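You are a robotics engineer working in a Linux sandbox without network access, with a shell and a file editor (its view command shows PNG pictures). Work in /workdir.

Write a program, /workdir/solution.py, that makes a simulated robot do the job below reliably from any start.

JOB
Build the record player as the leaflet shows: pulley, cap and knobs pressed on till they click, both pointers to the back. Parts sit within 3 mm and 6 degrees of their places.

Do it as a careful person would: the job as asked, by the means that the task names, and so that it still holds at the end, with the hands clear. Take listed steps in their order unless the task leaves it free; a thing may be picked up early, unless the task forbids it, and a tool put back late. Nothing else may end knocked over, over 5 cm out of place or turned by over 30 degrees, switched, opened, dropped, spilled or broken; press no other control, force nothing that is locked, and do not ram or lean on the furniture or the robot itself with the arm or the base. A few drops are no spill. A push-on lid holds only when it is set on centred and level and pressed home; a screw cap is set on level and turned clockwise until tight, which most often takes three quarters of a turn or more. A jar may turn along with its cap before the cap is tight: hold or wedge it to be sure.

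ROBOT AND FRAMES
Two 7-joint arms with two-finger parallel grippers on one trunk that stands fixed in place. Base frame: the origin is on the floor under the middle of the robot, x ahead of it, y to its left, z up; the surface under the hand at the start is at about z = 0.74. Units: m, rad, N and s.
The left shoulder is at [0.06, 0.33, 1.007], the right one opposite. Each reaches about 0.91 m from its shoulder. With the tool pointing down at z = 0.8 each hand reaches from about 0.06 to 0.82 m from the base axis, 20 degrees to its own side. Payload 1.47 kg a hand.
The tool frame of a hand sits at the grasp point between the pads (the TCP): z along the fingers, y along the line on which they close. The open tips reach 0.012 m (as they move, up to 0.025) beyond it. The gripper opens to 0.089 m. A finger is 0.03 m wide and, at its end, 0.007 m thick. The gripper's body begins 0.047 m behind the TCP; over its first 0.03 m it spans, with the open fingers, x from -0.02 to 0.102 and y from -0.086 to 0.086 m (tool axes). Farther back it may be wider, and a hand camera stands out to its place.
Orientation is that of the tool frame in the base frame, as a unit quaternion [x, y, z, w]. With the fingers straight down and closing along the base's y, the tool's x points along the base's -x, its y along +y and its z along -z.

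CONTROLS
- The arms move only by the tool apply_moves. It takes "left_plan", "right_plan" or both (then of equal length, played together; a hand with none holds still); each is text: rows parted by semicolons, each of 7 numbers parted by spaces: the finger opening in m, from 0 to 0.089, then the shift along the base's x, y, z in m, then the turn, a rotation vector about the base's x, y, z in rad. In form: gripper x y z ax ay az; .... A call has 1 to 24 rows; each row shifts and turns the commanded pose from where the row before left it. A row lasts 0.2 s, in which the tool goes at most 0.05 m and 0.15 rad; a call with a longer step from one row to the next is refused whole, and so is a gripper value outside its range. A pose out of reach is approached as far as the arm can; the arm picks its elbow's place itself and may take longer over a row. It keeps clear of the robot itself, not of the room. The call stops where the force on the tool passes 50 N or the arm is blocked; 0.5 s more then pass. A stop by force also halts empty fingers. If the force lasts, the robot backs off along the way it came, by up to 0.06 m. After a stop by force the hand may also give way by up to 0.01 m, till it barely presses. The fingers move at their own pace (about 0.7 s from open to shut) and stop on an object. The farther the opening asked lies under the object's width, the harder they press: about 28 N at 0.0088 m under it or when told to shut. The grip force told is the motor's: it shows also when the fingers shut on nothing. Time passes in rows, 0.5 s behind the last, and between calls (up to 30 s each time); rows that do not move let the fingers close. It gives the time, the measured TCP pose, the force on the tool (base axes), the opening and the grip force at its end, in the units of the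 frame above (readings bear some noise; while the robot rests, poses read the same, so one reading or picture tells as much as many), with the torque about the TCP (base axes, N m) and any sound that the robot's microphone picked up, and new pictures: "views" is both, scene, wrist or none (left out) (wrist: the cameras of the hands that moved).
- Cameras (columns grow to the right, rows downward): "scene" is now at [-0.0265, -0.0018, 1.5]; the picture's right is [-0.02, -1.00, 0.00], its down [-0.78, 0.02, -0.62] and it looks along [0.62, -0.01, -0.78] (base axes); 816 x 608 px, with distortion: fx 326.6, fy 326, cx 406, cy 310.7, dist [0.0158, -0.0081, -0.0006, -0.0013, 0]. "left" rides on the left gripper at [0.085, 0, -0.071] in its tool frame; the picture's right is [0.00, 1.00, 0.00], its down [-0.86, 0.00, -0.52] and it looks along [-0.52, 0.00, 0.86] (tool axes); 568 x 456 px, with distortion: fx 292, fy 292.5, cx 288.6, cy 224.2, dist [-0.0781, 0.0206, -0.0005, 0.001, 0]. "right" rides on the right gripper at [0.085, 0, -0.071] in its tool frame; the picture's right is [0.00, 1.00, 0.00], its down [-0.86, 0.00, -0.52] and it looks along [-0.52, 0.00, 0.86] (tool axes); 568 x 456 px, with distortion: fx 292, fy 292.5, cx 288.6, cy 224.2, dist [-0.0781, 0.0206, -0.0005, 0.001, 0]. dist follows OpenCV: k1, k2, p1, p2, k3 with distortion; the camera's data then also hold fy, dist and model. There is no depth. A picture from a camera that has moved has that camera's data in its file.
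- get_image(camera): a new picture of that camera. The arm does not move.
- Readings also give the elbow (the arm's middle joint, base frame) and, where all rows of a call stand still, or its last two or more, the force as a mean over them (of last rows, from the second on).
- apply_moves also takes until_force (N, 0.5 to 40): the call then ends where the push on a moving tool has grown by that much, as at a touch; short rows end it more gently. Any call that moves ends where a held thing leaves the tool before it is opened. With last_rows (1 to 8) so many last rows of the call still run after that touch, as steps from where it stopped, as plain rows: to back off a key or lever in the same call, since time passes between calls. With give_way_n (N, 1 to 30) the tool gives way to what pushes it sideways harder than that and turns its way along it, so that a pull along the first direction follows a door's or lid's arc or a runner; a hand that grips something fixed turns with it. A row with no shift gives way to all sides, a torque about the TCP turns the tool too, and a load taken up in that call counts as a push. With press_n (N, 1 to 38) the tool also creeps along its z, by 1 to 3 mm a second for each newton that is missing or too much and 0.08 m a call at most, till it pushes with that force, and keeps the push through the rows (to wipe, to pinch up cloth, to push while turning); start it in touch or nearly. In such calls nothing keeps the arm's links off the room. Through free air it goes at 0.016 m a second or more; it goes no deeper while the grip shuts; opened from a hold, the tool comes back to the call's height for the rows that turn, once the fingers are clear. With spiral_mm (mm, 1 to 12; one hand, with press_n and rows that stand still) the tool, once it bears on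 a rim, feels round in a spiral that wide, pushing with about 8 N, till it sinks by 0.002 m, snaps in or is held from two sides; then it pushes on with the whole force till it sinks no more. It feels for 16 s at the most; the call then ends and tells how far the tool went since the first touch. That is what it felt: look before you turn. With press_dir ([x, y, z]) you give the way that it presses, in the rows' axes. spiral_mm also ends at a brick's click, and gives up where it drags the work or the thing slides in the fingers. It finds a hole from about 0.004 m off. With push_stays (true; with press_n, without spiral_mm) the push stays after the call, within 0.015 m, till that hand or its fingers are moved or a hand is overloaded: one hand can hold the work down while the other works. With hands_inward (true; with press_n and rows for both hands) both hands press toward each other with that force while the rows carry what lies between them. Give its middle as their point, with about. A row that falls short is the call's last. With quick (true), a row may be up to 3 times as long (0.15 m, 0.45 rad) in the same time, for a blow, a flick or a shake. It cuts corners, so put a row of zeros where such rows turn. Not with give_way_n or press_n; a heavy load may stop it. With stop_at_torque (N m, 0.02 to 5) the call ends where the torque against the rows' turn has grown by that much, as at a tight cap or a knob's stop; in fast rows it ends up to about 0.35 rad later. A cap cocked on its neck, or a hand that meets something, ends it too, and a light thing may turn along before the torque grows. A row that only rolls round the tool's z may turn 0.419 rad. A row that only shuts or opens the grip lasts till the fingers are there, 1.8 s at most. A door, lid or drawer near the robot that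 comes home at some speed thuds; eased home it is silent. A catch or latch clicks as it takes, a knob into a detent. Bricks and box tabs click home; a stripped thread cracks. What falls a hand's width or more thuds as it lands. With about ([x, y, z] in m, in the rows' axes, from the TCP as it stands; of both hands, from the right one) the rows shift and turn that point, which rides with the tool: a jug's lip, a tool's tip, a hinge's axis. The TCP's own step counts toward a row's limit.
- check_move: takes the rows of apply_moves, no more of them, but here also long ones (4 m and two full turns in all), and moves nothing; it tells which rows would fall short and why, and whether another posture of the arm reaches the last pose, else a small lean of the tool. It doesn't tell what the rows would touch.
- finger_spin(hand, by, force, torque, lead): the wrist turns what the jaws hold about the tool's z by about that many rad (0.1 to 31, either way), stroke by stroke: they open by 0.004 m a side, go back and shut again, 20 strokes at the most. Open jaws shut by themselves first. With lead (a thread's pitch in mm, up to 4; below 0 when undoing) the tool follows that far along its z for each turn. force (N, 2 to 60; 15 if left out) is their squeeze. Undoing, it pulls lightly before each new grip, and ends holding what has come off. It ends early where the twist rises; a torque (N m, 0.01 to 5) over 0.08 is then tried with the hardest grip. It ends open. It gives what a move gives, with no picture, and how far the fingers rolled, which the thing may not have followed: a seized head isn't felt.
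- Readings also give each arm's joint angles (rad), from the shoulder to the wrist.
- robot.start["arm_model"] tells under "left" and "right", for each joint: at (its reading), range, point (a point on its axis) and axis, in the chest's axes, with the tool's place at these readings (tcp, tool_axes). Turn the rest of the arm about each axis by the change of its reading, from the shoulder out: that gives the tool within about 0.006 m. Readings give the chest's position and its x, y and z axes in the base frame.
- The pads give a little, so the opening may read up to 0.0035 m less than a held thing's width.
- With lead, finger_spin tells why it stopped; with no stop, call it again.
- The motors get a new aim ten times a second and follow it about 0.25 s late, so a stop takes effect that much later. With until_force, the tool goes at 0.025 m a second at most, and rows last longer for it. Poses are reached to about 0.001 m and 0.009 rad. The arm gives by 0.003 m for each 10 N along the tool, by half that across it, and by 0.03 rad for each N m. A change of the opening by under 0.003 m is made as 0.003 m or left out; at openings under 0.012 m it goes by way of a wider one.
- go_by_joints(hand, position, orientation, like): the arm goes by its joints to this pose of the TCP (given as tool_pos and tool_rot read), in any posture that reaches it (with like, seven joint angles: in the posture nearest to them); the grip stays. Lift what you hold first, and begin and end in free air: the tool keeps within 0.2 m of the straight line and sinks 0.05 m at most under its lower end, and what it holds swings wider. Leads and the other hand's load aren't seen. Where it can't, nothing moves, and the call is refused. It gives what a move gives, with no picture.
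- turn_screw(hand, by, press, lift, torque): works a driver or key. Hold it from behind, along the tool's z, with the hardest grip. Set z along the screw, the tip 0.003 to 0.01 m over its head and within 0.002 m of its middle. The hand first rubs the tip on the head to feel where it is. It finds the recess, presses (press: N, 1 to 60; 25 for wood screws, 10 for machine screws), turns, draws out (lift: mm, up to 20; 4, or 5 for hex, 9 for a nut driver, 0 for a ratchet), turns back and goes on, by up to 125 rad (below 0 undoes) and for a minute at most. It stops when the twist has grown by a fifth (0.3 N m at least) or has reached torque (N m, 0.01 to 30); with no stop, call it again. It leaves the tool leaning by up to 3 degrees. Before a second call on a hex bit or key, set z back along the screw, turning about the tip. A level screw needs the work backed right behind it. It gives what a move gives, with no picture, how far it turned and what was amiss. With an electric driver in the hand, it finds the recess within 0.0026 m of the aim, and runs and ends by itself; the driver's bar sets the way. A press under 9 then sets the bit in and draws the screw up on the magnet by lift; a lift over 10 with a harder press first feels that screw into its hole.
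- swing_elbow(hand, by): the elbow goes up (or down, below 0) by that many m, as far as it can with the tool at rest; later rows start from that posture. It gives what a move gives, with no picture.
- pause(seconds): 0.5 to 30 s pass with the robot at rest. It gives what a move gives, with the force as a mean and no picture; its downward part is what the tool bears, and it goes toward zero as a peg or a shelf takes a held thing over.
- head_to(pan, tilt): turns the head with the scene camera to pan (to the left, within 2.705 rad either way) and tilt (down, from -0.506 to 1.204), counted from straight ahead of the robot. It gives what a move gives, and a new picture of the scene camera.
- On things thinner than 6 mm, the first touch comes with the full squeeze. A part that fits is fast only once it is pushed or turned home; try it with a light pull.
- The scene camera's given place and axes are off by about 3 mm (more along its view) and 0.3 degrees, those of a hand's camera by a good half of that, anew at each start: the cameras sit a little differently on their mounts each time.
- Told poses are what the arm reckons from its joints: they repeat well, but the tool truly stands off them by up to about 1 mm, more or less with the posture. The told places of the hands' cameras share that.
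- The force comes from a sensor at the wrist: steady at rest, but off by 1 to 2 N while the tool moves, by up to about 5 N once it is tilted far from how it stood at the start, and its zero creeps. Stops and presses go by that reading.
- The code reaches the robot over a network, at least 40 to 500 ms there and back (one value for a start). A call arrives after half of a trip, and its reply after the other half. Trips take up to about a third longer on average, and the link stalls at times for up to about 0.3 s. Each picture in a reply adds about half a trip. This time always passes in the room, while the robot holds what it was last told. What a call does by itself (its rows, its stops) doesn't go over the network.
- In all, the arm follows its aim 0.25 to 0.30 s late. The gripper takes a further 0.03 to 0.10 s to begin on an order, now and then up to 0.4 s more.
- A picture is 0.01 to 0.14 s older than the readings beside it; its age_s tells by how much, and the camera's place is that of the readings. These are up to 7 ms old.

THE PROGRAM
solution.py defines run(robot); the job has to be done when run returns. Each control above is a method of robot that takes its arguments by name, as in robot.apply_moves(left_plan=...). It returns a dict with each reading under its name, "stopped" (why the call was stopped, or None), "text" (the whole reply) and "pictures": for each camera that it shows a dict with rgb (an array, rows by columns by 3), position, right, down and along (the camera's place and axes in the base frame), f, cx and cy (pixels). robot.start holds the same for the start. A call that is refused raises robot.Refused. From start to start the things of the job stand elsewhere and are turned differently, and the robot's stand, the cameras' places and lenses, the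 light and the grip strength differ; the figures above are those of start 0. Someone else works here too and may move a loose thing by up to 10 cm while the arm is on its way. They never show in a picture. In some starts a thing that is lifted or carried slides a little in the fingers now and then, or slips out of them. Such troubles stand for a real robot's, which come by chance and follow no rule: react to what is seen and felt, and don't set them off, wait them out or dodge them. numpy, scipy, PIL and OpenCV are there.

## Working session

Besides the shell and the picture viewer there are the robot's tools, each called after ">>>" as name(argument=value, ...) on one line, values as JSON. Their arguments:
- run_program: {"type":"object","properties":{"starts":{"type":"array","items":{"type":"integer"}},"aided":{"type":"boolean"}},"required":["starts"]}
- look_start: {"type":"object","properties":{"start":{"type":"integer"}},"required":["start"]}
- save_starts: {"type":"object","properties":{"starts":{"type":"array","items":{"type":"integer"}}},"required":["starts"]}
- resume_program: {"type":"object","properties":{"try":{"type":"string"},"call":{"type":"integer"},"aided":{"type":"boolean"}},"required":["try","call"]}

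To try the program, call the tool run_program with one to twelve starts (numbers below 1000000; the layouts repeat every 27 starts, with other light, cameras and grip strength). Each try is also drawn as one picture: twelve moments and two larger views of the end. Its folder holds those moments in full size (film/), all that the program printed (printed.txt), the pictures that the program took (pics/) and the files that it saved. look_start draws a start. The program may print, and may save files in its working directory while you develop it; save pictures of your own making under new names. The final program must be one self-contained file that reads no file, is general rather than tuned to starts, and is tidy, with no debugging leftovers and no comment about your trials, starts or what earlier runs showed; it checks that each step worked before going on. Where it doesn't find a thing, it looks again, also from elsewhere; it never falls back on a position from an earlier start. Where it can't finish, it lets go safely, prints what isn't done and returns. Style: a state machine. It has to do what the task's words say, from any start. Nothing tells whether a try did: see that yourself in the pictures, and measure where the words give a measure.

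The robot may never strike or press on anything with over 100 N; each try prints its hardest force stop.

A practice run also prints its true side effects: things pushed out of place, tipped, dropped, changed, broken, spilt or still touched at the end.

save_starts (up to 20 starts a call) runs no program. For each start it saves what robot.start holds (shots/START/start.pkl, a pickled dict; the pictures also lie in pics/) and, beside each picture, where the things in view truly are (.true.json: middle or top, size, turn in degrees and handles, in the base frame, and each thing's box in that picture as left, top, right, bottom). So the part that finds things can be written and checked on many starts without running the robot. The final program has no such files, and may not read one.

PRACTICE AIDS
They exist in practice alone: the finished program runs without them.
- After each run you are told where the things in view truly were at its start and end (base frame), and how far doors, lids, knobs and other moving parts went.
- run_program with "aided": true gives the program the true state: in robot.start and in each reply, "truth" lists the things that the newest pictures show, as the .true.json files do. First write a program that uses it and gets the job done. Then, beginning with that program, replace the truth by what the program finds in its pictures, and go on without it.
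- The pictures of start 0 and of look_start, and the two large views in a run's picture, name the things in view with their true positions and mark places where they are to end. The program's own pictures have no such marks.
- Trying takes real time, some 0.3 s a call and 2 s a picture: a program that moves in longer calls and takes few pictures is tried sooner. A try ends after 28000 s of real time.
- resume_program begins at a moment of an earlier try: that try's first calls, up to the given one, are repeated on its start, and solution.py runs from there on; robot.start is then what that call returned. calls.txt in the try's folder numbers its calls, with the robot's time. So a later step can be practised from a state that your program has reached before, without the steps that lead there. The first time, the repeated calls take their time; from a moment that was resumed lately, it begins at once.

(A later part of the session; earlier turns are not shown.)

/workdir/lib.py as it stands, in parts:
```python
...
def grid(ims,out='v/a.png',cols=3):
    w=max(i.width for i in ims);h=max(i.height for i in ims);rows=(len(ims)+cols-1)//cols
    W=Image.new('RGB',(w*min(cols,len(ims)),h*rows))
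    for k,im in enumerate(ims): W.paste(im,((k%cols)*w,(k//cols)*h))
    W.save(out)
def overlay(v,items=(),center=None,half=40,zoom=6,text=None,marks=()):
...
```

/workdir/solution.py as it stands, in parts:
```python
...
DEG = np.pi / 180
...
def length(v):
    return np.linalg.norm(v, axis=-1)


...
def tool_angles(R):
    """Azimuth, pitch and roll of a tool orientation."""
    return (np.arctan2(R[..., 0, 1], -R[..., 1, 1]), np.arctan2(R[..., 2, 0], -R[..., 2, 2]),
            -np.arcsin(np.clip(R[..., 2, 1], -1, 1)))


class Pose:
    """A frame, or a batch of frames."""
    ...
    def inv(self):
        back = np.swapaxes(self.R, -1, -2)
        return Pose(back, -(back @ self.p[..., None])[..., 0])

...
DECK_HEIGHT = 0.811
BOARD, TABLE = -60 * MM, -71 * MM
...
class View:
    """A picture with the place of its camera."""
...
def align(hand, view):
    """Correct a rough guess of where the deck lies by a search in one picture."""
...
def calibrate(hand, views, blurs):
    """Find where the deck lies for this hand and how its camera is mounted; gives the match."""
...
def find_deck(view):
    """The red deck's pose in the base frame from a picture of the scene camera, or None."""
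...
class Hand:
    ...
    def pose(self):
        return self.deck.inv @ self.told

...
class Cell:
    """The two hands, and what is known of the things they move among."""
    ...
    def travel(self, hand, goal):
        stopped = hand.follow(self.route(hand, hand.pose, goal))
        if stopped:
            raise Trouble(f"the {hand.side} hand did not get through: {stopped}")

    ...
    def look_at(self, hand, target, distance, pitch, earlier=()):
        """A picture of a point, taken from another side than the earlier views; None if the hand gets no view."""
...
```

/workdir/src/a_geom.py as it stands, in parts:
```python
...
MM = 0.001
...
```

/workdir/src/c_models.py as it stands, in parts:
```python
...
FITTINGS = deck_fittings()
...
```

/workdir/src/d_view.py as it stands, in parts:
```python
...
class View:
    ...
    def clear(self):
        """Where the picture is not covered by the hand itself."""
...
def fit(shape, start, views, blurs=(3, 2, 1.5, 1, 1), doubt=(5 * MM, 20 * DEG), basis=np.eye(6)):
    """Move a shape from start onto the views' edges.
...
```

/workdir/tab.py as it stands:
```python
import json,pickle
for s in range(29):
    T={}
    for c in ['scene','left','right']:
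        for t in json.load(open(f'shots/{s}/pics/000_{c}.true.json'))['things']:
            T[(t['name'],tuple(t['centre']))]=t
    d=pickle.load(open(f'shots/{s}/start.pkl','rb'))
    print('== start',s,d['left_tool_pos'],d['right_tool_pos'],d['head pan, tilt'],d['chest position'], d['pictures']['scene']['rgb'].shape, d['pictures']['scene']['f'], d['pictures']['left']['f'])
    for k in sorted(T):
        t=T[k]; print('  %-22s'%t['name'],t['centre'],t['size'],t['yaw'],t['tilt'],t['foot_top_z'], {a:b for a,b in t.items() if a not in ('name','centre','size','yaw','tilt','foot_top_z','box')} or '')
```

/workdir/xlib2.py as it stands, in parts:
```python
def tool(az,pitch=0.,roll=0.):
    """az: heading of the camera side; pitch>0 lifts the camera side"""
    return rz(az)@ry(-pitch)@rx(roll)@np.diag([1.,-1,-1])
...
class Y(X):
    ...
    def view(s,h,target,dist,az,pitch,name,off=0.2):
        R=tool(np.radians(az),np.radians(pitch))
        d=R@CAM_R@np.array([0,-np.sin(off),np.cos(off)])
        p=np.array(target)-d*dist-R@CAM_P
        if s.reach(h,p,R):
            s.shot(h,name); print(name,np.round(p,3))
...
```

```bash
cd /workdir && cat src/e_relief.py src/f_hand.py src/k_cell.py dev_collect.py lib.py
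```

```text
# ------------------------------------------------------- what is in the way

class Relief:
    """The height of everything round the plinth, on a grid of 1 mm."""

    CORNER, SIZE = np.array([-0.45, -0.7]), np.array([900, 1400])

    def __init__(self, grid):
        self.grid, self.widened = grid, {}

    @classmethod
    def bare(cls):
        """Table, board and plinth, and the room behind them that is left to the leaflet."""
        x, y = np.meshgrid(*(cls.CORNER[k] + np.arange(cls.SIZE[k]) * MM for k in range(2)), indexing="ij", sparse=True)
        grid = np.full(cls.SIZE, TABLE, np.float32)
        for origin, half in zip(BASES.origins[::-1], BASES.halves[::-1]):
            grid[(np.abs(x - origin[0]) <= half[0]) & (np.abs(y - origin[1]) <= half[1])] = origin[2] + half[2]
        leaflet = (x > 0.2) * (np.abs(y) < 0.3) * np.minimum(0.03 + 3 * (x - 0.2), 0.275)
        return cls(grid + leaflet.astype(np.float32))

    def cells(self, points):
        index = np.clip((points[..., :2] - self.CORNER) / MM + 0.5, 0, self.SIZE - 1).astype(np.int32)
        return index[..., 0] * self.SIZE[1] + index[..., 1]

    def plus(self, things):
        """This relief with more shapes on it, given as pairs of shape and pose."""
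        grid = self.grid.copy()
        for shape, pose in things:
            points = pose(shape.skin(0.7 * MM))
            np.maximum.at(grid.ravel(), self.cells(points), points[:, 2].astype(np.float32))
        return Relief(grid)

    def height(self, points, within=0):
        """The greatest height within so many mm of each point."""
        if within not in self.widened:
            kernel = cv2.getStructuringElement(cv2.MORPH_ELLIPSE if within < 6 else cv2.MORPH_RECT, (2 * within + 1,) * 2)
            self.widened[within] = cv2.dilate(self.grid, kernel) if within else self.grid
        return self.widened[within].take(self.cells(points))

    def gap(self, points, within=0):
        """How far the nearest point of each set lies above the relief."""
        return (points[..., 2] - self.height(points, within)).min(-1)


GROUND = Relief.bare()


# ------------------------------------------------------------------- hands

class Trouble(Exception):
    """A step did not go as it should."""


class Link:
    """The robot, with its latest readings and the number of clicks it has heard."""

    def __init__(self, robot):
        self.robot, self.reading, self.clicks = robot, robot.start, 0

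    def call(self, control, **arguments):
        try:
            reply = getattr(self.robot, control)(**arguments)
        except self.robot.Refused as refusal:
            raise Trouble(f"{control} was refused: {refusal}") from refusal
        if "left_tool_pos" in reply:
            self.reading = reply
        self.clicks += any(sound in str(reply.get("heard", "")) for sound in ("snap", "click"))
        return reply


class Hand:
    """One arm with its gripper and camera. Poses are the tool's, in the frame of the deck."""

    def __init__(self, link, side):
        self.link, self.side, self.sign = link, side, 1 if side == "left" else -1
        self.deck, self.mount = Pose(), np.zeros(6)
        self.aim, self.opening = self.told, OPEN

    def read(self, name):
        return np.array(self.link.reading[f"{self.side}_{name}"])

    @property
    def told(self):
        return Pose(Rotation.from_quat(self.read("tool_rot")).as_matrix(), self.read("tool_pos"))

    @property
    def pose(self):
        return self.deck.inv @ self.told

    @property
    def width(self):
        return float(self.read("width"))

    @property
    def shoulder(self):
        return self.deck.inv(np.array([0.06, 0.33 * self.sign, 1.007]))

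    @property
    def parking(self):
        return self.deck.inv @ Pose(tool_turn(0.0), (0.27, 0.56 * self.sign, 1.05))

    def strain(self, poses):
        """How awkward poses are for the arm: 0 for easy ones, infinite for those out of reach."""
        line = poses(-0.247 * Z) - self.shoulder
        across = line - (line * poses.axis).sum(-1)[..., None] * poses.axis
        wrist = line - 0.076 * unit(across)
        reach, outward = length(wrist), unit(line * (1, 1, 0))
        bend = np.arccos(np.clip((reach ** 2 + 0.351 ** 2 - 0.298 ** 2) / (2 * 0.351 * reach), -1, 1))
        dip = bend + 13 * DEG - np.arcsin(wrist[..., 2] / reach)
        forearm = np.cos(dip)[..., None] * outward - np.sin(dip)[..., None] * Z
        above = np.sin(dip)[..., None] * outward + np.cos(dip)[..., None] * Z
        straight, folded_back = angle_between(forearm, poses.axis), (above * poses.axis).sum(-1)
        twist = np.abs(wrap(tool_angles(poses.R)[0] - heading(line)))
        over = np.array([(reach - 0.56) / 0.075, (0.27 - reach) / 0.08, (twist - 110 * DEG) / (60 * DEG),
                         (35 * DEG - straight) / (20 * DEG), folded_back / 0.35]).clip(0)
        return np.where(over.max(0) > 1, np.inf, 4 * (over ** 2).sum(0))

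    def state(self, pose):
        """Position and angles of a pose; the azimuth is counted the way the wrist gets to it."""
        azimuth, pitch, roll = tool_angles(pose.R)
        outward = heading(pose(-0.247 * Z) - self.shoulder)
        if length(pose.p - self.pose.p) < 3 * MM and length(pose.minus(self.pose)[3:]) < 2 * DEG:
            outward += self.sign * self.read("joint angles")[6]
        return np.r_[pose.p, outward + wrap(azimuth - outward), pitch, roll]

    def route(self, start, goal, relief, bulk, speed=0.04):
        """Poses, one for each row, that lead from start to goal as low as bulk, the tool's points, may go."""
        def poses(states):
            return Pose(tool_turn(*states[:, 3:].T), states[:, :3])

        def rows(states, step):
            change = np.diff(states, axis=0)
            clock = np.r_[0, np.cumsum(np.maximum(length(change[:, :3]) / step, np.abs(change[:, 3:]).sum(1) / 0.14))]
            ticks = np.linspace(0, clock[-1], int(np.ceil(clock[-1] - 0.01)) + 1)[1:]
            return np.array([np.interp(ticks, clock, column) for column in states.T]).T

        first, last = self.state(start), self.state(goal)
        line = np.linspace(first, last, 40)
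        points = poses(line)(bulk)
        lack = 12 * MM - np.minimum(relief.gap(points, 20), points[..., 2].min(1) - BOARD - 20 * MM)
        apart = length(line[:, None, :2] - line[:, :2]) + 0.1 * np.abs(line[:, None, 3:] - line[:, 3:]).sum(2)
        line[:, 2] = np.maximum(line[:, 2], (line[:, 2] + lack - 0.7 * np.maximum(apart - 0.02, 0)).max(1))
        up, down = rows(np.array([first, line[0]]), 0.025), rows(np.array([line[-1], last]), 0.025)
        return poses(np.vstack([up, up[-1:], rows(line, speed), line[-1:] if len(down) else down, down, last]))

    def plan(self, start, poses):
        """The rows that take the commanded pose from start through poses."""
        poses = self.deck @ poses
        steps = poses.minus(Pose.join([start, poses[:-1]]))
        return ";".join(" ".join(f"{value:.6f}" for value in (self.opening, *step)) for step in steps)

    def can_follow(self, poses):
        """Ask the robot whether a chain of poses is in reach from where the hand is."""
        picked = np.unique(np.linspace(0, len(poses) - 1, 24).round().astype(int))
        try:
            reply = self.link.call("check_move", **{f"{self.side}_plan": self.plan(self.aim, poses[picked])})
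        except Trouble:
            return False
        return "fall short" not in reply["text"]

    def follow(self, poses, **options):
        """Go through poses, a row for each. Gives why the arm stopped, or None."""
        for k in range(0, len(poses), 24):
            chunk = poses[k:k + 24]
            reply = self.link.call("apply_moves", **{f"{self.side}_plan": self.plan(self.aim, chunk)}, **options)
            self.aim = self.deck @ chunk[-1]
            miss = self.told.minus(self.aim)
            settled = not reply["stopped"] and length(miss[:3]) < 2 * MM and length(miss[3:]) < DEG
            self.aim = self.aim.moved(*(miss * (0.3 if settled else 1)).reshape(2, 3))
            if reply["stopped"]:
                return reply["stopped"]
            if "press_n" not in options and (length(miss[:3]) > 8 * MM or length(miss[3:]) > 4 * DEG):
                return "the arm fell short"
        return None

    def slide(self, goal, step=0.02, **options):
        """Go to a near pose in a straight line."""
        start = self.deck.inv @ self.aim
        change = goal.minus(start)
        count = max(1, int(np.ceil(max(length(change[:3]) / step, length(change[3:]) / 0.1))))
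        shares = np.arange(1, count + 1)[:, None] / count
        return self.follow(start.moved(shares * change[:3], shares * change[3:]), **options)

    def rise(self, height, step=0.02):
        return self.slide((self.deck.inv @ self.aim).raised(height), step)

    def feel(self, goal, force=2.5):
        """Go slowly to a pose. Tells whether the tool met something on the way."""
        return bool(self.slide(goal, 4 * MM, until_force=force))

    def hold_still(self, rows=1, **options):
        return self.follow(Pose.join([self.deck.inv @ self.aim] * rows), **options)

    def press(self, force, **options):
        return self.hold_still(6, press_n=force, press_dir=[0, 0, -1], **options)

    def grip(self, opening):
        self.opening = min(opening, OPEN)
        self.hold_still()

    def untangle(self, pose):
        """Go by the joints to a pose, in the arm's plain posture."""
        told = self.deck @ pose
        outward = heading(told.p - self.deck(self.shoulder))
        twist = wrap(tool_angles(told.R)[0] - outward)
        self.link.call("go_by_joints", hand=self.side, position=told.p.tolist(),
                       orientation=Rotation.from_matrix(told.R).as_quat().tolist(),
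                       like=[-self.sign * float(outward), -0.3, 0, 2.1, 0, 1.3, self.sign * float(twist)])
        self.aim = self.told

    def look(self):
        return View(self.link.call("get_image", camera=self.side)["pictures"][self.side], self)


# ------------------------------------------------- both hands at the table

class Cell:
    """The two hands, and what is known of the things they move among."""

    def __init__(self, robot):
        self.link = Link(robot)
        self.hands = [Hand(self.link, side) for side in ("left", "right")]
        self.fixed = GROUND.plus([(FITTINGS, Pose()), (BOARD_STAND, Pose())])
        self.relief = self.fixed
        self.working = None

    @staticmethod
    def bulk(hand, load=np.zeros((0, 3))):
        """Points all over a hand and its load, in the tool's frame."""
        return np.vstack([shape.skin(0.02) for shape in gripper(OPEN, 0.0) + gripper(0.0, 0.0)] + [load])

    def route(self, hand, start, goal):
        return hand.route(start, goal, self.relief, self.bulk(hand))

    def use(self, hand):
        """Take the other hand out of this one's way."""
        if self.working not in (None, hand):
            self.travel(self.working, self.working.parking)
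        self.working = hand

    def travel(self, hand, goal):
        stopped = hand.follow(self.route(hand, hand.pose, goal))
        if stopped:
            raise Trouble(f"the {hand.side} hand did not get through: {stopped}")

    def viewpoints(self, hand, target, distance, pitch, earlier=()):
        """Tool poses that show a point, from about that distance and pitch, and their costs; the best first."""
        azimuths, pitches, scales = combinations(np.arange(0, 360, 15) * DEG, np.arange(-30, 41, 10) * DEG,
                                                 (1, 1.2, 1.45, 1.8))
        cameras = Pose(tool_turn(azimuths, pitches)) @ CAMERA
        rays = cameras.R @ (0, -np.sin(0.15), np.cos(0.15)) * (distance * scales)[:, None]
        poses = Pose(cameras.R, target - rays) @ CAMERA.inv
        turn = np.abs(wrap(azimuths - tool_angles(hand.pose.R)[0]))
        cost = (hand.strain(poses) + np.abs(pitches - pitch) / (12 * DEG) + 8 * (scales - 1)
                + turn / (60 * DEG) + length(poses.p - hand.pose.p) / 0.3)
        for view in earlier:
            apart = np.abs(wrap(azimuths - tool_angles((view.hand.deck.inv @ view.tool).R)[0]))
            cost += np.maximum(75 * DEG - apart, 0) / (12 * DEG)
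        points = poses(self.bulk(hand))
        sight = target - rays[:, None] * np.linspace(0.15, 1, 30)[:, None]
        cost[(self.relief.gap(points, 20) < 13 * MM) | (points[..., 2].min(1) < BOARD + 33 * MM)] = np.inf
        cost[self.relief.gap(sight, 5) < 0] += 8
        order = np.argsort(cost)[:np.isfinite(cost).sum()]
        return poses[order], cost[order]

    def look_at(self, hand, target, distance, pitch, earlier=()):
        """A picture of a point, taken from another side than the earlier views; None if the hand gets no view."""
        self.use(hand)
        hand.opening = OPEN
        poses, _ = self.viewpoints(hand, np.array(target), distance, pitch, earlier)
        for k in range(0, min(len(poses), 24), 3):
            path = self.route(hand, hand.pose, poses[k])
            if hand.can_follow(path) and not hand.follow(path):
                return hand.look()
        return None


import pickle
def truth_of(reply):
    t=reply.get('truth') or []
    return t['things'] if isinstance(t,dict) else t
def run(robot):
    cell=Cell(robot); link=cell.link; saved=[]; truths={}
    def keep(view,tag):
        if view is None: print('NO VIEW',tag); return
        for t in truth_of(link.reading): truths[(t['name'],tuple(np.round(t['centre'],2)))]=t
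        saved.append(dict(tag=tag,side=view.hand.side,pic=link.reading['pictures'][view.hand.side],tool=(view.tool.R.copy(),view.tool.p.copy()),width=view.width))
        print(tag,view.hand.side,'t=%.1f'%link.reading['time_s'],np.round(view.hand.pose.p,3),np.round(np.array(tool_angles(view.hand.pose.R))/DEG),view.hand.read('joint angles'),flush=True)
    for hand in cell.hands:
        hand.deck=Pose(p=(2,0,DECK_HEIGHT)); cell.travel(hand,hand.parking)
    pic=link.call('get_image',camera='scene')['pictures']['scene']; deck=find_deck(View(pic))
    for t in truth_of(link.reading): truths[(t['name'],tuple(np.round(t['centre'],2)))]=t
    print('deck',deck.p,deck.yaw,[t['centre'] for t in truths.values() if 'plinth' in t['name']])
    for hand in cell.hands: hand.deck=deck
    for hand in cell.hands:
        s=hand.sign; spot=np.array([-0.025,0.075,0.01]) if s>0 else np.array([-0.02,-0.06,0.01])
        views=[cell.look_at(hand,spot,0.23,20*DEG)]; keep(views[0],'cal'); align(hand,views[0]); print('first',calibrate(hand,views,(3,2,1.5)),hand.deck.p)
        for pitch in(-10,30,-10):
            v=cell.look_at(hand,spot,0.16,pitch*DEG,views); keep(v,'cal')
            if v: views.append(v)
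        print('cal',calibrate(hand,views,(5,4,3,2,2,1.5,1,1)),hand.deck.p,hand.deck.yaw,hand.mount*1e3,flush=True)
        if s>0: cell.hands[1].deck=hand.deck
        views=[]
        for x,y in((0.06,0.25),(0.04,0.41),(-0.15,0.41),(-0.13,0.24),(-0.19,0.08)):
            v=cell.look_at(hand,(x,s*y,BOARD),0.26,20*DEG); keep(v,'survey')
        for t in list(truths.values()):
            if any(k in t['name'] for k in('plinth','board','leaflet','platter')): continue
            p=hand.deck.inv(np.array(t['centre'],float))
            best=min(cell.hands,key=lambda h:length(p-h.shoulder))
            if best is not hand or 'arm' in t['name']: continue
            v=cell.look_at(hand,p,0.14,-10*DEG); keep(v,'close '+t['name'])
            if v: keep(cell.look_at(hand,p,0.14,-10*DEG,[v]),'close '+t['name'])
    pickle.dump(dict(views=saved,truth=list(truths.values()),scene=pic,cal={h.side:(h.deck.R.copy(),h.deck.p.copy(),h.mount) for h in cell.hands}),open('data.pkl','wb'))
import glob,pickle,sys,time,json,os
for f in sorted(glob.glob('/workdir/src/*.py')): exec(compile(open(f).read(),f,'exec'))
from PIL import Image,ImageDraw
np.set_printoptions(precision=4,suppress=True,linewidth=170)
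def grid(ims,out='v/a.png',cols=3):
    w=max(i.width for i in ims);h=max(i.height for i in ims);rows=(len(ims)+cols-1)//cols
    W=Image.new('RGB',(w*min(cols,len(ims)),h*rows))
    for k,im in enumerate(ims): W.paste(im,((k%cols)*w,(k//cols)*h))
    W.save(out)
def overlay(v,items=(),center=None,half=40,zoom=6,text=None,marks=()):
    if center is None: box=(0,0,v.rgb.shape[1],v.rgb.shape[0])
    else:
        c=np.round(v.project(np.array(center))).astype(int); box=(c[0]-half,c[1]-half,c[0]+half,c[1]+half)
    im=Image.fromarray((255*(v.rgb/255.)**0.75).astype(np.uint8)).crop(box); im=im.resize((int(im.width*zoom),int(im.height*zoom)),Image.BICUBIC); d=ImageDraw.Draw(im)
    for sh,po in items:
        P=po(sh.outline(po.inv(v.camera.p))[0]); P=P[v.shows(P)]
        for u in v.project(P):
            x,y=(u-box[:2]+0.5)*zoom; d.rectangle([x-(zoom>2),y-(zoom>2),x,y],fill=(0,255,255))
    for p in marks:
        x,y=(v.project(np.array(p))-box[:2]+0.5)*zoom; d.ellipse([x-2,y-2,x+2,y+2],fill=(255,0,255))
    im=im.rotate(180)
    if text: ImageDraw.Draw(im).text((3,3),text,fill=(255,255,0))
    return im
def shot_truth(s):
    T={}
    for f in glob.glob('/workdir/shots/%d/pics/*.true.json'%s):
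        d=json.load(open(f)); d=d['things'] if isinstance(d,dict) else d
        for t in d: T[(t['name'],tuple(t['centre']))]=t
    return list(T.values())
```

```bash
cd /workdir && cat runs/015_start11/printed.txt | tail -30; cat runs/015_start11/calls.txt | head -30; ls runs/015_start11 runs/015_start11/pics; cat start0/pics/000_scene.true.json 2>/dev/null | head -60; ls shots/0/pics; python3 tab.py | head -40
```

```text
deck [0.724 0.124 0.811] 0.0 []
Traceback (most recent call last):
  File "solution.py", line 899, in run
    views=[cell.look_at(hand,spot,0.23,20*DEG)]; keep(views[0],'cal'); align(hand,views[0]); print('first',calibrate(hand,views,(3,2,1.5)),hand.deck.p)
                                                 ~~~~^^^^^^^^^^^^^^^^
  File "solution.py", line 889, in keep
    saved.append(dict(tag=tag,side=view.hand.side,pic=link.reading['pictures'][view.hand.side],tool=(view.tool.R.copy(),view.tool.p.copy()),width=view.width))
                                                      ~~~~~~~~~~~~~~~~~~~~~~~~^^^^^^^^^^^^^^^^
KeyError: 'left'
1 5.5 s apply_moves
2 11.2 s apply_moves
3 11.4 s get_image
4 12.1 s check_move
5 15.8 s apply_moves
6 16.3 s get_image
runs/015_start11:
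calls.txt
film
film.png
pics
printed.txt
solution.py

runs/015_start11/pics:
000_left.json
000_left.png
000_right.json
000_right.png
000_scene.json
000_scene.png
005_scene.json
005_scene.png
008_left.json
008_left.png
000_left.json
000_left.png
000_left.true.json
000_right.json
000_right.png
000_right.true.json
000_scene.json
000_scene.png
000_scene.true.json
== start 0 [0.4788, 0.1064, 1.0172] [0.3995, -0.2337, 1.0932] [-0.024, 0.901] [-0.0001, 0.0001, 1.0069] (608, 816, 3) 326.6 292.0
  counterweight          [0.707, -0.384, 0.747] [0.022, 0.021, 0.015] 171.0 0 [0.74, 0.755] 
  grey job board         [0.597, 0.025, 0.759] [0.78, 0.34, 0.039] -90.0 0 [0.74, 0.779] 
  idler cap              [0.471, 0.07, 0.756] [0.014, 0.014, 0.01] 110.0 0 [0.751, 0.76] 
  idler wheel            [0.417, -0.118, 0.752] [0.042, 0.042, 0.009] -177.0 21 [0.74, 0.764] 
  motor pulley           [0.442, 0.131, 0.757] [0.013, 0.013, 0.018] 86.0 90 [0.751, 0.764] 
  pickup arm             [0.583, -0.359, 0.757] [0.031, 0.2, 0.025] -49.0 7 [0.733, 0.782] 
  platter                [0.674, 0.316, 0.77] [0.17, 0.17, 0.038] 45.0 0 [0.751, 0.789] 
  pointer knob           [0.436, -0.024, 0.76] [0.022, 0.022, 0.018] -15.0 0 [0.751, 0.769] 
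  pointer knob           [0.472, 0.24, 0.76] [0.022, 0.022, 0.018] -86.0 0 [0.751, 0.769] 
  record player plinth   [0.627, 0.025, 0.804] [0.28, 0.22, 0.106] -90.0 0 [0.751, 0.857] 
== start 1 [0.4135, 0.2082, 1.0879] [0.3589, -0.157, 1.0885] [0.112, 0.913] [-0.0001, -0.0, 1.0069] (608, 816, 3) 402.3 292.0
  counterweight          [0.542, -0.144, 0.758] [0.022, 0.021, 0.015] -31.0 0 [0.751, 0.766] 
  grey job board         [0.597, 0.125, 0.759] [0.78, 0.34, 0.039] -90.0 0 [0.74, 0.779] 
  idler cap              [0.703, -0.154, 0.756] [0.014, 0.014, 0.01] 162.0 0 [0.751, 0.76] 
  idler wheel            [0.716, -0.057, 0.755] [0.042, 0.042, 0.009] 148.0 0 [0.751, 0.76] 
  motor pulley           [0.751, -0.314, 0.746] [0.013, 0.013, 0.018] 32.0 90 [0.74, 0.753] 
  pickup arm             [0.452, -0.078, 0.761] [0.031, 0.2, 0.025] -159.0 3 [0.744, 0.778] 
  platter                [0.685, 0.451, 0.77] [0.17, 0.17, 0.038] -67.0 0 [0.751, 0.789] 
  pointer knob           [0.414, 0.286, 0.753] [0.022, 0.022, 0.018] 103.0 37 [0.739, 0.767] 
  pointer knob           [0.547, 0.462, 0.76] [0.022, 0.022, 0.018] 166.0 0 [0.751, 0.769] 
  record player plinth   [0.627, 0.125, 0.804] [0.28, 0.22, 0.106] -90.0 0 [0.751, 0.857] 
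== start 2 [0.3831, 0.0798, 1.0641] [0.3924, -0.2447, 1.0755] [-0.052, 0.892] [-0.0001, -0.0001, 1.007] (608, 816, 3) 401.6 292.0
  counterweight          [0.747, -0.298, 0.758] [0.022, 0.021, 0.015] 83.0 0 [0.751, 0.766] 
  grey job board         [0.647, 0.075, 0.759] [0.78, 0.34, 0.039] -90.0 0 [0.74, 0.779] 
  idler cap              [0.66, -0.174, 0.756] [0.014, 0.014, 0.01] 179.0 0 [0.751, 0.76] 
  idler wheel            [0.772, -0.148, 0.755] [0.042, 0.042, 0.009] 116.0 0 [0.751, 0.76] 
  motor pulley           [0.456, -0.072, 0.746] [0.013, 0.013, 0.018] 40.0 90 [0.74, 0.753] 
  pickup arm             [0.678, -0.307, 0.754] [0.031, 0.2, 0.025] -171.0 2 [0.739, 0.77] 
  platter                [0.77, 0.317, 0.77] [0.17, 0.17, 0.038] 93.0 0 [0.751, 0.789] 
  pointer knob           [0.458, 0.176, 0.751] [0.022, 0.022, 0.018] -96.0 86 [0.735, 0.767] 
  pointer knob           [0.496, 0.083, 0.76] [0.022, 0.022, 0.018] 134.0 0 [0.751, 0.769] 
  record player plinth   [0.677, 0.075, 0.804] [0.28, 0.22, 0.106] -90.0 0 [0.751, 0.857] 
== start 3 [0.4496, 0.1098, 1.0306] [0.4107, -0.213, 1.0883] [0.037, 0.845] [0.0002, -0.0, 1.0071] (608, 816, 3) 354.4 292.0
  counterweight          [0.721, -0.4, 0.747] [0.022, 0.021, 0.015] 65.0 0 [0.74, 0.755] 
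  grey job board         [0.647, 0.025, 0.759] [0.78, 0.34, 0.039] -90.0 0 [0.74, 0.779] 
  idler cap              [0.67, -0.431, 0.745] [0.014, 0.014, 0.01] 133.0 0 [0.74, 0.749] 
  idler wheel            [0.528, -0.1, 0.755] [0.042, 0.042, 0.009] -5.0 0 [0.751, 0.76] 
  motor pulley           [0.493, -0.154, 0.757] [0.013, 0.013, 0.018] -61.0 90 [0.751, 0.764] 
  pickup arm             [0.594, -0.301, 0.761] [0.031, 0.2, 0.025] -179.0 3 [0.744, 0.778] Traceback (most recent call last):
  File "/workdir/tab.py", line 10, in <module>
    t=T[k]; print('  %-22s'%t['name'],t['centre'],t['size'],t['yaw'],t['tilt'],t['foot_top_z'], {a:b for a,b in t.items() if a not in ('name','centre','size','yaw','tilt','foot_top_z','box')} or '')
            ~~~~~^^^^^^^^^^^^^^^^^^^^^^^^^^^^^^^^^^^^^^^^^^^^^^^^^^^^^^^^^^^^^^^^^^^^^^^^^^^^^^^^^^^^^^^^^^^^^^^^^^^^^^^^^^^^^^^^^^^^^^^^^^^^^^^^^^^^^^^^^^^^^^^^^^^^^^^^^^^^^^^^^^^^^^^^^^^^^^^^^^^^^
BrokenPipeError: [Errno 32] Broken pipe
```

View /workdir/start0/pics/000_scene.png

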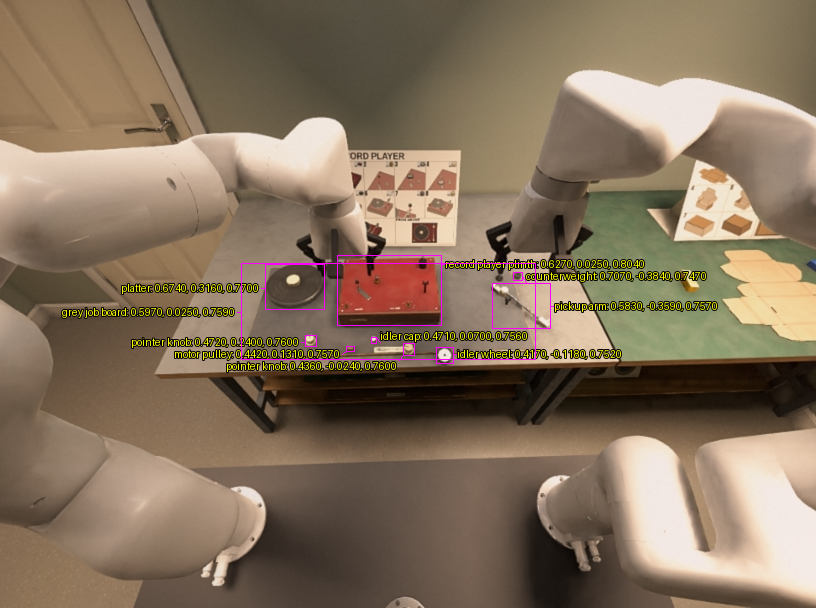

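```bash
cd /workdir && cat > dev_collect.py <<'EOF'


import pickle
def truth_of(reply):
    t=reply.get('truth') or []
    return t['things'] if isinstance(t,dict) else t
def run(robot):
    cell=Cell(robot); link=cell.link; saved=[]; truths={}; last={}
    plain=link.call
    def call(control,**a):
        r=plain(control,**a)
        if control=='get_image':
            last['r']=r
            for t in truth_of(r): truths[(t['name'],tuple(np.round(t['centre'],2)))]=t
        return r
    link.call=call
    for t in truth_of(robot.start): truths[(t['name'],tuple(np.round(t['centre'],2)))]=t
    def keep(view,tag):
        if view is None: print('NO VIEW',tag); return
        saved.append(dict(tag=tag,side=view.hand.side,pic=last['r']['pictures'][view.hand.side],tool=(view.tool.R.copy(),view.tool.p.copy()),width=view.width))
        print(tag,view.hand.side,'t=%.1f'%link.reading['time_s'],np.round(view.hand.pose.p,3),np.round(np.array(tool_angles(view.hand.pose.R))/DEG),flush=True)
    for hand in cell.hands:
        hand.deck=Pose(p=(2,0,DECK_HEIGHT)); cell.travel(hand,hand.parking)
    pic=link.call('get_image',camera='scene')['pictures']['scene']; deck=find_deck(View(pic))
    print('deck',deck.p,deck.yaw,[t['centre'] for t in truths.values() if 'plinth' in t['name']])
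    for hand in cell.hands: hand.deck=deck
    try:
      for hand in cell.hands:
        s=hand.sign; spot=np.array([-0.025,0.075,0.01]) if s>0 else np.array([-0.02,-0.06,0.01])
        views=[cell.look_at(hand,spot,0.23,20*DEG)]; keep(views[0],'cal'); align(hand,views[0]); print('first',calibrate(hand,views,(3,2,1.5)),hand.deck.p)
        for pitch in(-10,30,-10):
            v=cell.look_at(hand,spot,0.16,pitch*DEG,views); keep(v,'cal')
            if v: views.append(v)
        print('cal',calibrate(hand,views,(5,4,3,2,2,1.5,1,1)),hand.deck.p,hand.deck.yaw,hand.mount*1e3,flush=True)
        if s>0: cell.hands[1].deck=hand.deck
        views=[]
        for x,y in((0.06,0.25),(0.04,0.41),(-0.15,0.41),(-0.13,0.24),(-0.19,0.08)):
            v=cell.look_at(hand,(x,s*y,BOARD),0.26,20*DEG); keep(v,'survey')
        for t in list(truths.values()):
            if any(k in t['name'] for k in('plinth','board','leaflet','platter')): continue
            p=hand.deck.inv(np.array(t['centre'],float))
            best=min(cell.hands,key=lambda h:length(p-h.shoulder))
            if best is not hand or 'arm' in t['name']: continue
            v=cell.look_at(hand,p,0.14,-10*DEG); keep(v,'close '+t['name'])
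            if v: keep(cell.look_at(hand,p,0.14,-10*DEG,[v]),'close '+t['name'])
    finally:
      pickle.dump(dict(views=saved,truth=list(truths.values()),scene=pic,cal={h.side:(h.deck.R.copy(),h.deck.p.copy(),h.mount) for h in cell.hands}),open('data.pkl','wb'))
EOF
cat src/*.py dev_collect.py > solution.py
```

```text
(no output)
```

>>> run_program(starts=[11,14], aided=true)

```text
start 11: the program ran to its end; ended at 135 s after 102 calls; force stops 0; side effects: none; picture: runs/016_start11/film.png
truly, at the start (base frame, m): idler wheel middle [0.679, -0.325, 0.744], turned 5.0 degrees; platter middle [0.781, 0.434, 0.77], turned 143.0 degrees; pickup arm middle [0.751, -0.221, 0.757], turned 0.0 degrees; counterweight middle [0.585, -0.103, 0.758], turned -173.0 degrees; motor pulley middle [0.505, -0.054, 0.746], turned -106.0 degrees; idler cap middle [0.536, 0.195, 0.756], turned -143.0 degrees; pointer knob middle [0.513, 0.425, 0.749], turned -48.0 degrees; pointer knob middle [0.601, 0.454, 0.76], turned 140.0 degrees
truly, at the end (base frame, m): idler wheel middle [0.679, -0.325, 0.744], turned 5.0 degrees; platter middle [0.781, 0.434, 0.77], turned 143.0 degrees; pickup arm middle [0.751, -0.221, 0.757], turned 0.0 degrees; counterweight middle [0.585, -0.103, 0.758], turned -173.0 degrees; motor pulley middle [0.505, -0.054, 0.746], turned -106.0 degrees; idler cap middle [0.536, 0.195, 0.756], turned -143.0 degrees; pointer knob middle [0.513, 0.425, 0.749], turned -48.0 degrees; pointer knob middle [0.601, 0.454, 0.76], turned 140.0 degrees; grey job board middle [0.697, 0.125, 0.759], turned -90.0 degrees; record player plinth middle [0.727, 0.125, 0.804], turned -90.0 degrees
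deck [0.724 0.124 0.811] 0.0 []
cal left t=16.0 [-0.07   0.075  0.143] [ 0. 20. -0.]
first 0.7361304765011852 [0.72990728 0.12428668 0.81100903]
cal left t=21.5 [-0.022  0.066  0.09 ] [105. -10.   0.]
cal left t=30.1 [-0.026  0.136  0.064] [-90.  30.   0.]
cal left t=34.4 [-0.016  0.08   0.088] [-150.  -10.   -0.]
cal 0.6689104524198606 [0.728533   0.12474579 0.81070313] 6.672028945394086e-05 [-0.72140611 -1.31442033  0.38722298 -0.74337155 -0.75134585 -0.78150269]
survey left t=40.2 [0.021 0.272 0.103] [-30.  20.  -0.]
survey left t=43.5 [-0.004  0.421  0.103] [-15.  20.  -0.]
survey left t=46.2 [-0.194  0.421  0.103] [-15.  20.  -0.]
survey left t=49.0 [-0.169  0.262  0.104] [-30.  20.   0.]
survey left t=52.4 [-0.222  0.112  0.103] [-45.  20.  -0.]
close idler cap left t=54.8 [-0.207  0.086  0.008] [-45. -10.   0.]
close idler cap left t=58.5 [-0.21   0.06   0.008] [ 30. -10.  -0.]
close pointer knob left t=61.8 [-0.234  0.291  0.001] [ 30. -10.  -0.]
close pointer knob left t=65.6 [-0.23   0.314  0.001] [-45. -10.  -0.]
close pointer knob left t=68.0 [-0.142  0.344  0.012] [-45. -10.   0.]
close pointer knob left t=71.8 [-0.146  0.319  0.012] [ 30. -10.   0.]
cal right t=80.8 [-0.064 -0.071  0.144] [15. 20. -0.]
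first 0.6048487007686933 [0.72558526 0.12468486 0.81114561]
cal right t=85.1 [-0.036 -0.12   0.097] [75. 30.  0.]
cal right t=89.7 [-0.077 -0.044  0.065] [-15.  30.   0.]
cal right t=96.1 [-0.04  -0.133  0.133] [-105.  -30.   -0.]
cal 0.5728735126590263 [0.72577836 0.12520591 0.81136446] 0.0016590685823293053 [ 0.06087192 -0.47162989  0.17422964 -1.43182112  1.16486141 -2.90387293]
survey right t=102.5 [-0.024 -0.201  0.08 ] [-30.  40.  -0.]
survey right t=105.3 [ 0.001 -0.388  0.104] [-30.  20.   0.]
survey right t=108.0 [-0.189 -0.387  0.104] [-30.  20.   0.]
survey right t=110.9 [-0.169 -0.218  0.104] [-30.  20.  -0.]
survey right t=113.6 [-0.229 -0.058  0.104] [-30.  20.  -0.]
close idler wheel right t=117.7 [-0.053 -0.448  0.018] [-30. -10.  -0.]
close idler wheel right t=121.5 [-0.046 -0.445  0.019] [-105.  -10.   -0.]
close counterweight right t=124.8 [-0.142 -0.207  0.009] [-90. -10.  -0.]
close counterweight right t=128.6 [-0.161 -0.223  0.009] [-15. -10.  -0.]
close motor pulley right t=130.9 [-0.227 -0.178  0.021] [-15. -10.  -0.]
close motor pulley right t=134.7 [-0.224 -0.184  0.021] [ 60. -10.   0.]

start 14: the program ran to its end; ended at 177 s after 109 calls; force stops 0; side effects: none; picture: runs/016_start14/film.png
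truly, at the start (base frame, m): idler wheel middle [0.427, 0.004, 0.755], turned -167.0 degrees; platter middle [0.478, 0.52, 0.77], turned 51.0 degrees; pickup arm middle [0.468, -0.166, 0.757], turned -70.0 degrees; counterweight middle [0.216, 0.146, 0.753], turned -36.0 degrees; motor pulley middle [0.488, 0.056, 0.757], turned 70.0 degrees; idler cap middle [0.231, 0.256, 0.756], turned -47.0 degrees; pointer knob middle [0.267, 0.207, 0.76], turned -19.0 degrees; pointer knob middle [0.269, 0.31, 0.76], turned -161.0 degrees; record player plinth middle [0.427, 0.225, 0.804], turned -90.0 degrees; grey job board middle [0.397, 0.225, 0.759], turned -90.0 degrees; record player leaflet middle [0.795, 0.19, 0.873], turned -106.0 degrees
truly, at the end (base frame, m): idler wheel middle [0.427, 0.004, 0.755], turned -167.0 degrees; platter middle [0.478, 0.52, 0.77], turned 51.0 degrees; pickup arm middle [0.468, -0.166, 0.757], turned -70.0 degrees; counterweight middle [0.216, 0.146, 0.753], turned -36.0 degrees; motor pulley middle [0.488, 0.056, 0.757], turned 70.0 degrees; idler cap middle [0.231, 0.256, 0.756], turned -47.0 degrees; pointer knob middle [0.267, 0.207, 0.76], turned -19.0 degrees; pointer knob middle [0.269, 0.31, 0.76], turned -161.0 degrees; brown mailer left inner wall middle [0.347, -0.807, 0.741], turned to -0.0 degrees (shut 90.0, open 0.0); brown mailer left wall top middle [0.347, -0.838, 0.741], turned to -0.0 degrees (shut 90.0, open 0.0); brown mailer left outer wall middle [0.347, -0.87, 0.741], turned to -0.0 degrees (shut 90.0, open 0.0); brown mailer left front ear middle [0.268, -0.881, 0.741], turned to -0.0 degrees (shut 90.0, open 0.0); brown mailer left back ear middle [0.426, -0.881, 0.741], turned to 0.0 degrees (shut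 90.0, open 0.0); valve carton middle [0.462, -0.708, 0.752], turned -10.0 degrees; brown mailer middle [0.347, -0.988, 0.741], turned -90.0 degrees; brown mailer front wall middle [0.267, -0.988, 0.741], turned to 0.0 degrees (shut 90.0, open 0.0)
truly, parts that move: brown mailer left inner wall turns from 90 (shut) to 0 (open) degrees: -0 at the start, -0 to -0 on the way, -0 at the end; brown mailer left wall top turns from 90 (shut) to 0 (open) degrees: -0 at the start, -0 to -0 on the way, -0 at the end; brown mailer left outer wall turns from 90 (shut) to 0 (open) degrees: -0 at the start, -0 to -0 on the way, -0 at the end; brown mailer left back ear turns from 90 (shut) to 0 (open) degrees: 0 at the start, 0 to 0 on the way, 0 at the end; brown mailer left lid wing turns from 90 (shut) to 0 (open) degrees: 0 at the start, 0 to 0 on the way, 0 at the end; brown mailer left front ear turns from 90 (shut) to 0 (open) degrees: -0 at the start, -0 to -0 on the way, -0 at the end; brown mailer back wall turns from 90 (shut) to 0 (open) degrees: -0 at the start, -0 to -0 on the way, -0 at the end; brown mailer front wall turns from 90 (shut) to 0 (open) degrees: 0 at the start, 0 to 0 on the way, 0 at the end
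086  0.089] [-75. -10.  -0.]
cal left t=28.3 [-0.041  0.019  0.065] [75. 30. -0.]
cal left t=33.7 [-0.017  0.069  0.089] [135. -10.  -0.]
cal 0.7371978472916317 [0.42934045 0.22366392 0.80914771] -0.0025878420514610268 [ 0.92522486 -0.03240985 -0.00377388  1.69215082 -3.23389112  0.26847549]
survey left t=37.4 [0.082 0.213 0.103] [120.  20.   0.]
survey left t=40.7 [0.062 0.372 0.104] [120.  20.   0.]
survey left t=44.1 [-0.128  0.371  0.103] [120.  20.  -0.]
survey left t=47.4 [-0.108  0.201  0.105] [120.  20.  -0.]
survey left t=50.6 [-0.179  0.038  0.104] [105.  20.   0.]
close idler wheel left t=54.7 [-0.008 -0.24   0.009] [ 75. -10.   0.]
close idler wheel left t=61.1 [-0.008 -0.2    0.009] [-75. -10.  -0.]
close counterweight left t=65.9 [-0.216 -0.069  0.009] [-75. -20.  -0.]
close counterweight left t=70.2 [-0.222 -0.078  0.01 ] [ -0. -20.   0.]
close motor pulley left t=75.2 [ 0.051 -0.197  0.006] [75.  0. -0.]
close motor pulley left t=84.0 [ 0.058 -0.176  0.035] [-90. -20.  -0.]
close idler cap left t=89.3 [-0.196  0.033  0.013] [-15. -30.   0.]
close idler cap left t=93.6 [-0.193  0.009  0.031] [-75. -30.   0.]
close pointer knob left t=98.2 [-0.172 -0.017  0.017] [ -0. -20.  -0.]
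close pointer knob left t=103.1 [-0.159 -0.028  0.067] [-75. -10.   0.]
close pointer knob left t=107.3 [-0.17   0.089  0.016] [-15. -20.   0.]
close pointer knob left t=110.3 [-0.171  0.085  0.016] [ 15. -20.   0.]
cal right t=119.6 [-0.065 -0.06   0.143] [-0. 20.  0.]
first 0.5038252753787626 [0.42739607 0.22351653 0.8109674 ]
cal right t=124.8 [-0.021 -0.07   0.089] [ 75. -10.   0.]
cal right t=130.2 [ 0.035 -0.091  0.096] [150.  30.   0.]
cal right t=140.5 [-0.023 -0.051  0.089] [-75. -10.  -0.]
cal 0.6256721811885999 [0.42628094 0.22437467 0.81077435] -0.002767688768228877 [-3.43914002  0.73432957  4.3094803  -2.35061157 -1.43773031 -0.50964729]
survey right t=144.3 [ 0.049 -0.208  0.104] [-75.  20.  -0.]
survey right t=147.5 [ 0.028 -0.368  0.104] [-75.  20.  -0.]
survey right t=150.9 [-0.172 -0.373  0.103] [-60.  20.  -0.]
survey right t=154.3 [-0.162 -0.208  0.103] [-45.  20.   0.]
survey right t=157.6 [-0.229 -0.058  0.104] [-30.  20.  -0.]
close valve carton right t=164.5 [ 0.02  -0.923  0.004] [-30. -10.   0.]
close valve carton right t=168.9 [ 0.024 -0.947  0.005] [ 45. -10.   0.]
close brown mailer left inner wall right t=172.2 [-0.08  -1.036  0.017] [ 45. -10.   0.]
close brown mailer left inner wall right t=176.4 [-0.081 -1.029  0.017] [-30. -10.  -0.]
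```

```bash
cd /workdir && cat >> lib.py <<'EOF'
class FakeHand:
    def __init__(s,side,cal):
        s.side=side; s.deck=Pose(cal[0],cal[1]); s.mount=cal[2].copy(); s.sign=1 if side=='left' else -1
def load(path):
    d=pickle.load(open(path,'rb'))
    H={k:FakeHand(k,v) for k,v in d['cal'].items()}
    V=[]
    for e in d['views']:
        h=H[e['side']]; h.told=Pose(*e['tool']); h.width=e['width']; v=View(e['pic'],h); v.tag=e['tag']; V.append(v)
    d['V']=V; d['H']=H
    return d
EOF
cat > t4.py <<'EOF'
from lib import *
d=load('runs/016_start14/data.pkl')
ims=[]
for v in d['V']:
    if v.tag=='cal':
        im=overlay(v,[(FITTINGS,Pose())],zoom=1.4,text=v.hand.side)
        ims.append(im)
grid(ims[:4],'v/a.png',2); grid(ims[4:],'v/b.png',2)
EOF
python3 t4.py
```

```text
(no output)
```

View /workdir/v/a.png

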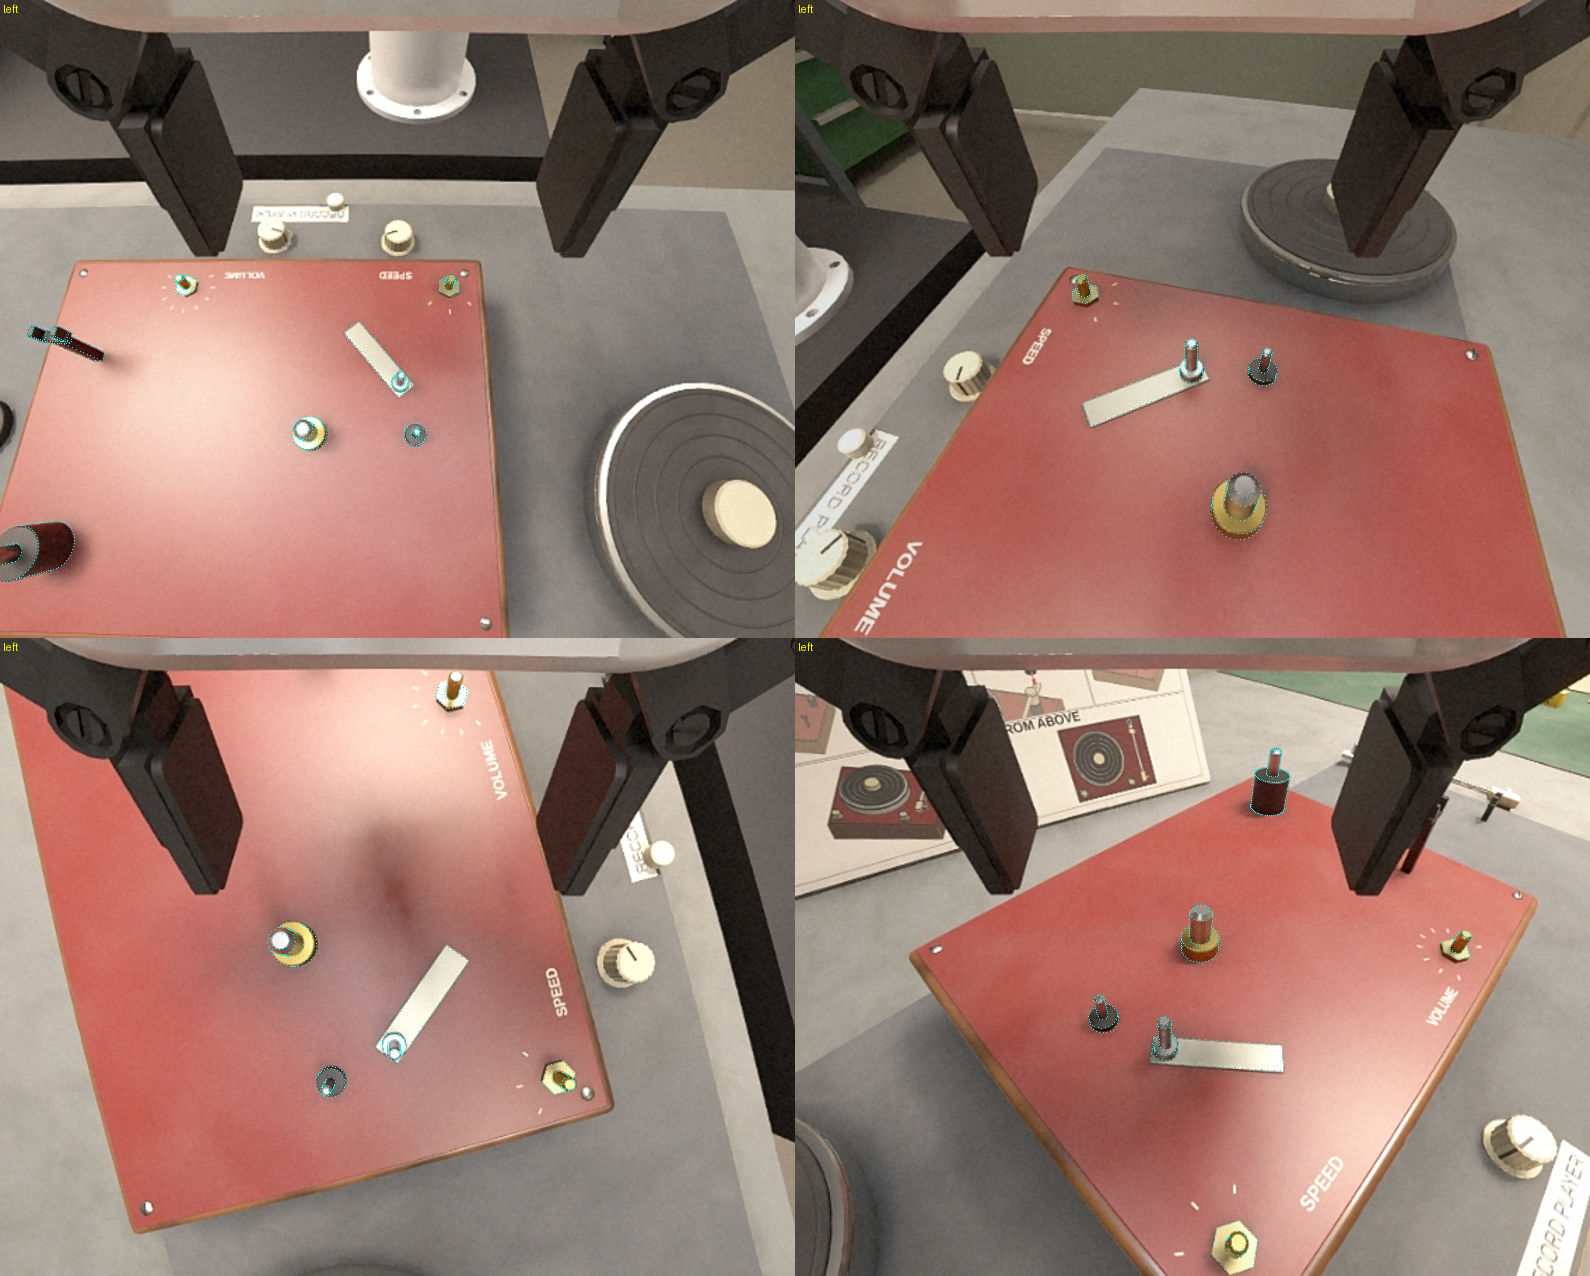

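```bash
cd /workdir && cat > t4.py <<'EOF'
from lib import *
for s in (11,14):
  d=load('runs/016_start%d/data.pkl'%s)
  for v in d['V']:
    if v.tag=='cal':
        t=time.time(); p,sh,n=fit(FITTINGS,Pose(),[v],blurs=(2,1.5,1,1),doubt=(2*MM,1e-5)); 
        print(s,v.hand.side,p.p*1e3,round(sh,2),n,round(time.time()-t,2),np.round(np.array(tool_angles(v.tool.R))/DEG))
ims=[]
for v in d['V'][1:3]:
    im=np.array(overlay(v,zoom=1)); c=v.clear[::-1,::-1]; im[...,1]=np.where(c>0,im[...,1],np.minimum(im[...,1].astype(int)+70,255)); ims.append(Image.fromarray(im))
for v in d['V'][1:3]:
    ims.append(overlay(v,[(FITTINGS,Pose())],center=(-0.01,0.088,0.008),half=60,zoom=4.5))
grid(ims,'v/a.png',2)
EOF
python3 t4.py
```

```text
11 left [-0.0754  0.0324  0.0349] 0.68 814 0.07 [ 0. 20. -0.]
11 left [ 0.1013 -0.1254 -0.1661] 0.66 748 0.06 [105. -10.   0.]
11 left [0.1792 0.0102 0.1874] 0.73 414 0.05 [-90.  30.   0.]
11 left [-0.2151  0.0697  0.0177] 0.61 404 0.06 [-150.  -10.   -0.]
11 right [-0.2354  0.027   0.1154] 0.55 791 0.07 [15. 20. -0.]
11 right [ 0.0726 -0.0486  0.2304] 0.61 543 0.06 [75. 30.  0.]
11 right [ 0.1856 -0.0051 -0.2044] 0.66 671 0.06 [-15.  30.   0.]
11 right [-0.0113  0.0732 -0.1017] 0.5 767 0.07 [-105.  -30.   -0.]
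14 left [0.2512 0.0512 0.3704] 0.74 743 0.05 [ 0. 10.  0.]
14 left [-0.1163  0.2054 -0.4826] 0.74 404 0.05 [-75. -10.  -0.]
14 left [-0.2199 -0.2551  0.096 ] 0.77 446 0.05 [75. 30. -0.]
14 left [ 0.0693  0.0742 -0.097 ] 0.71 632 0.05 [135. -10.  -0.]
14 right [-0.119  -0.1513 -0.0083] 0.68 790 0.06 [-0. 20.  0.]
14 right [0.0764 0.2108 0.2382] 0.61 379 0.05 [ 74. -10.   0.]
14 right [-0.0913 -0.0088 -0.1932] 0.64 716 0.06 [150.  30.   0.]
14 right [ 0.1318 -0.0146  0.0127] 0.56 772 0.06 [-76. -10.  -0.]
```

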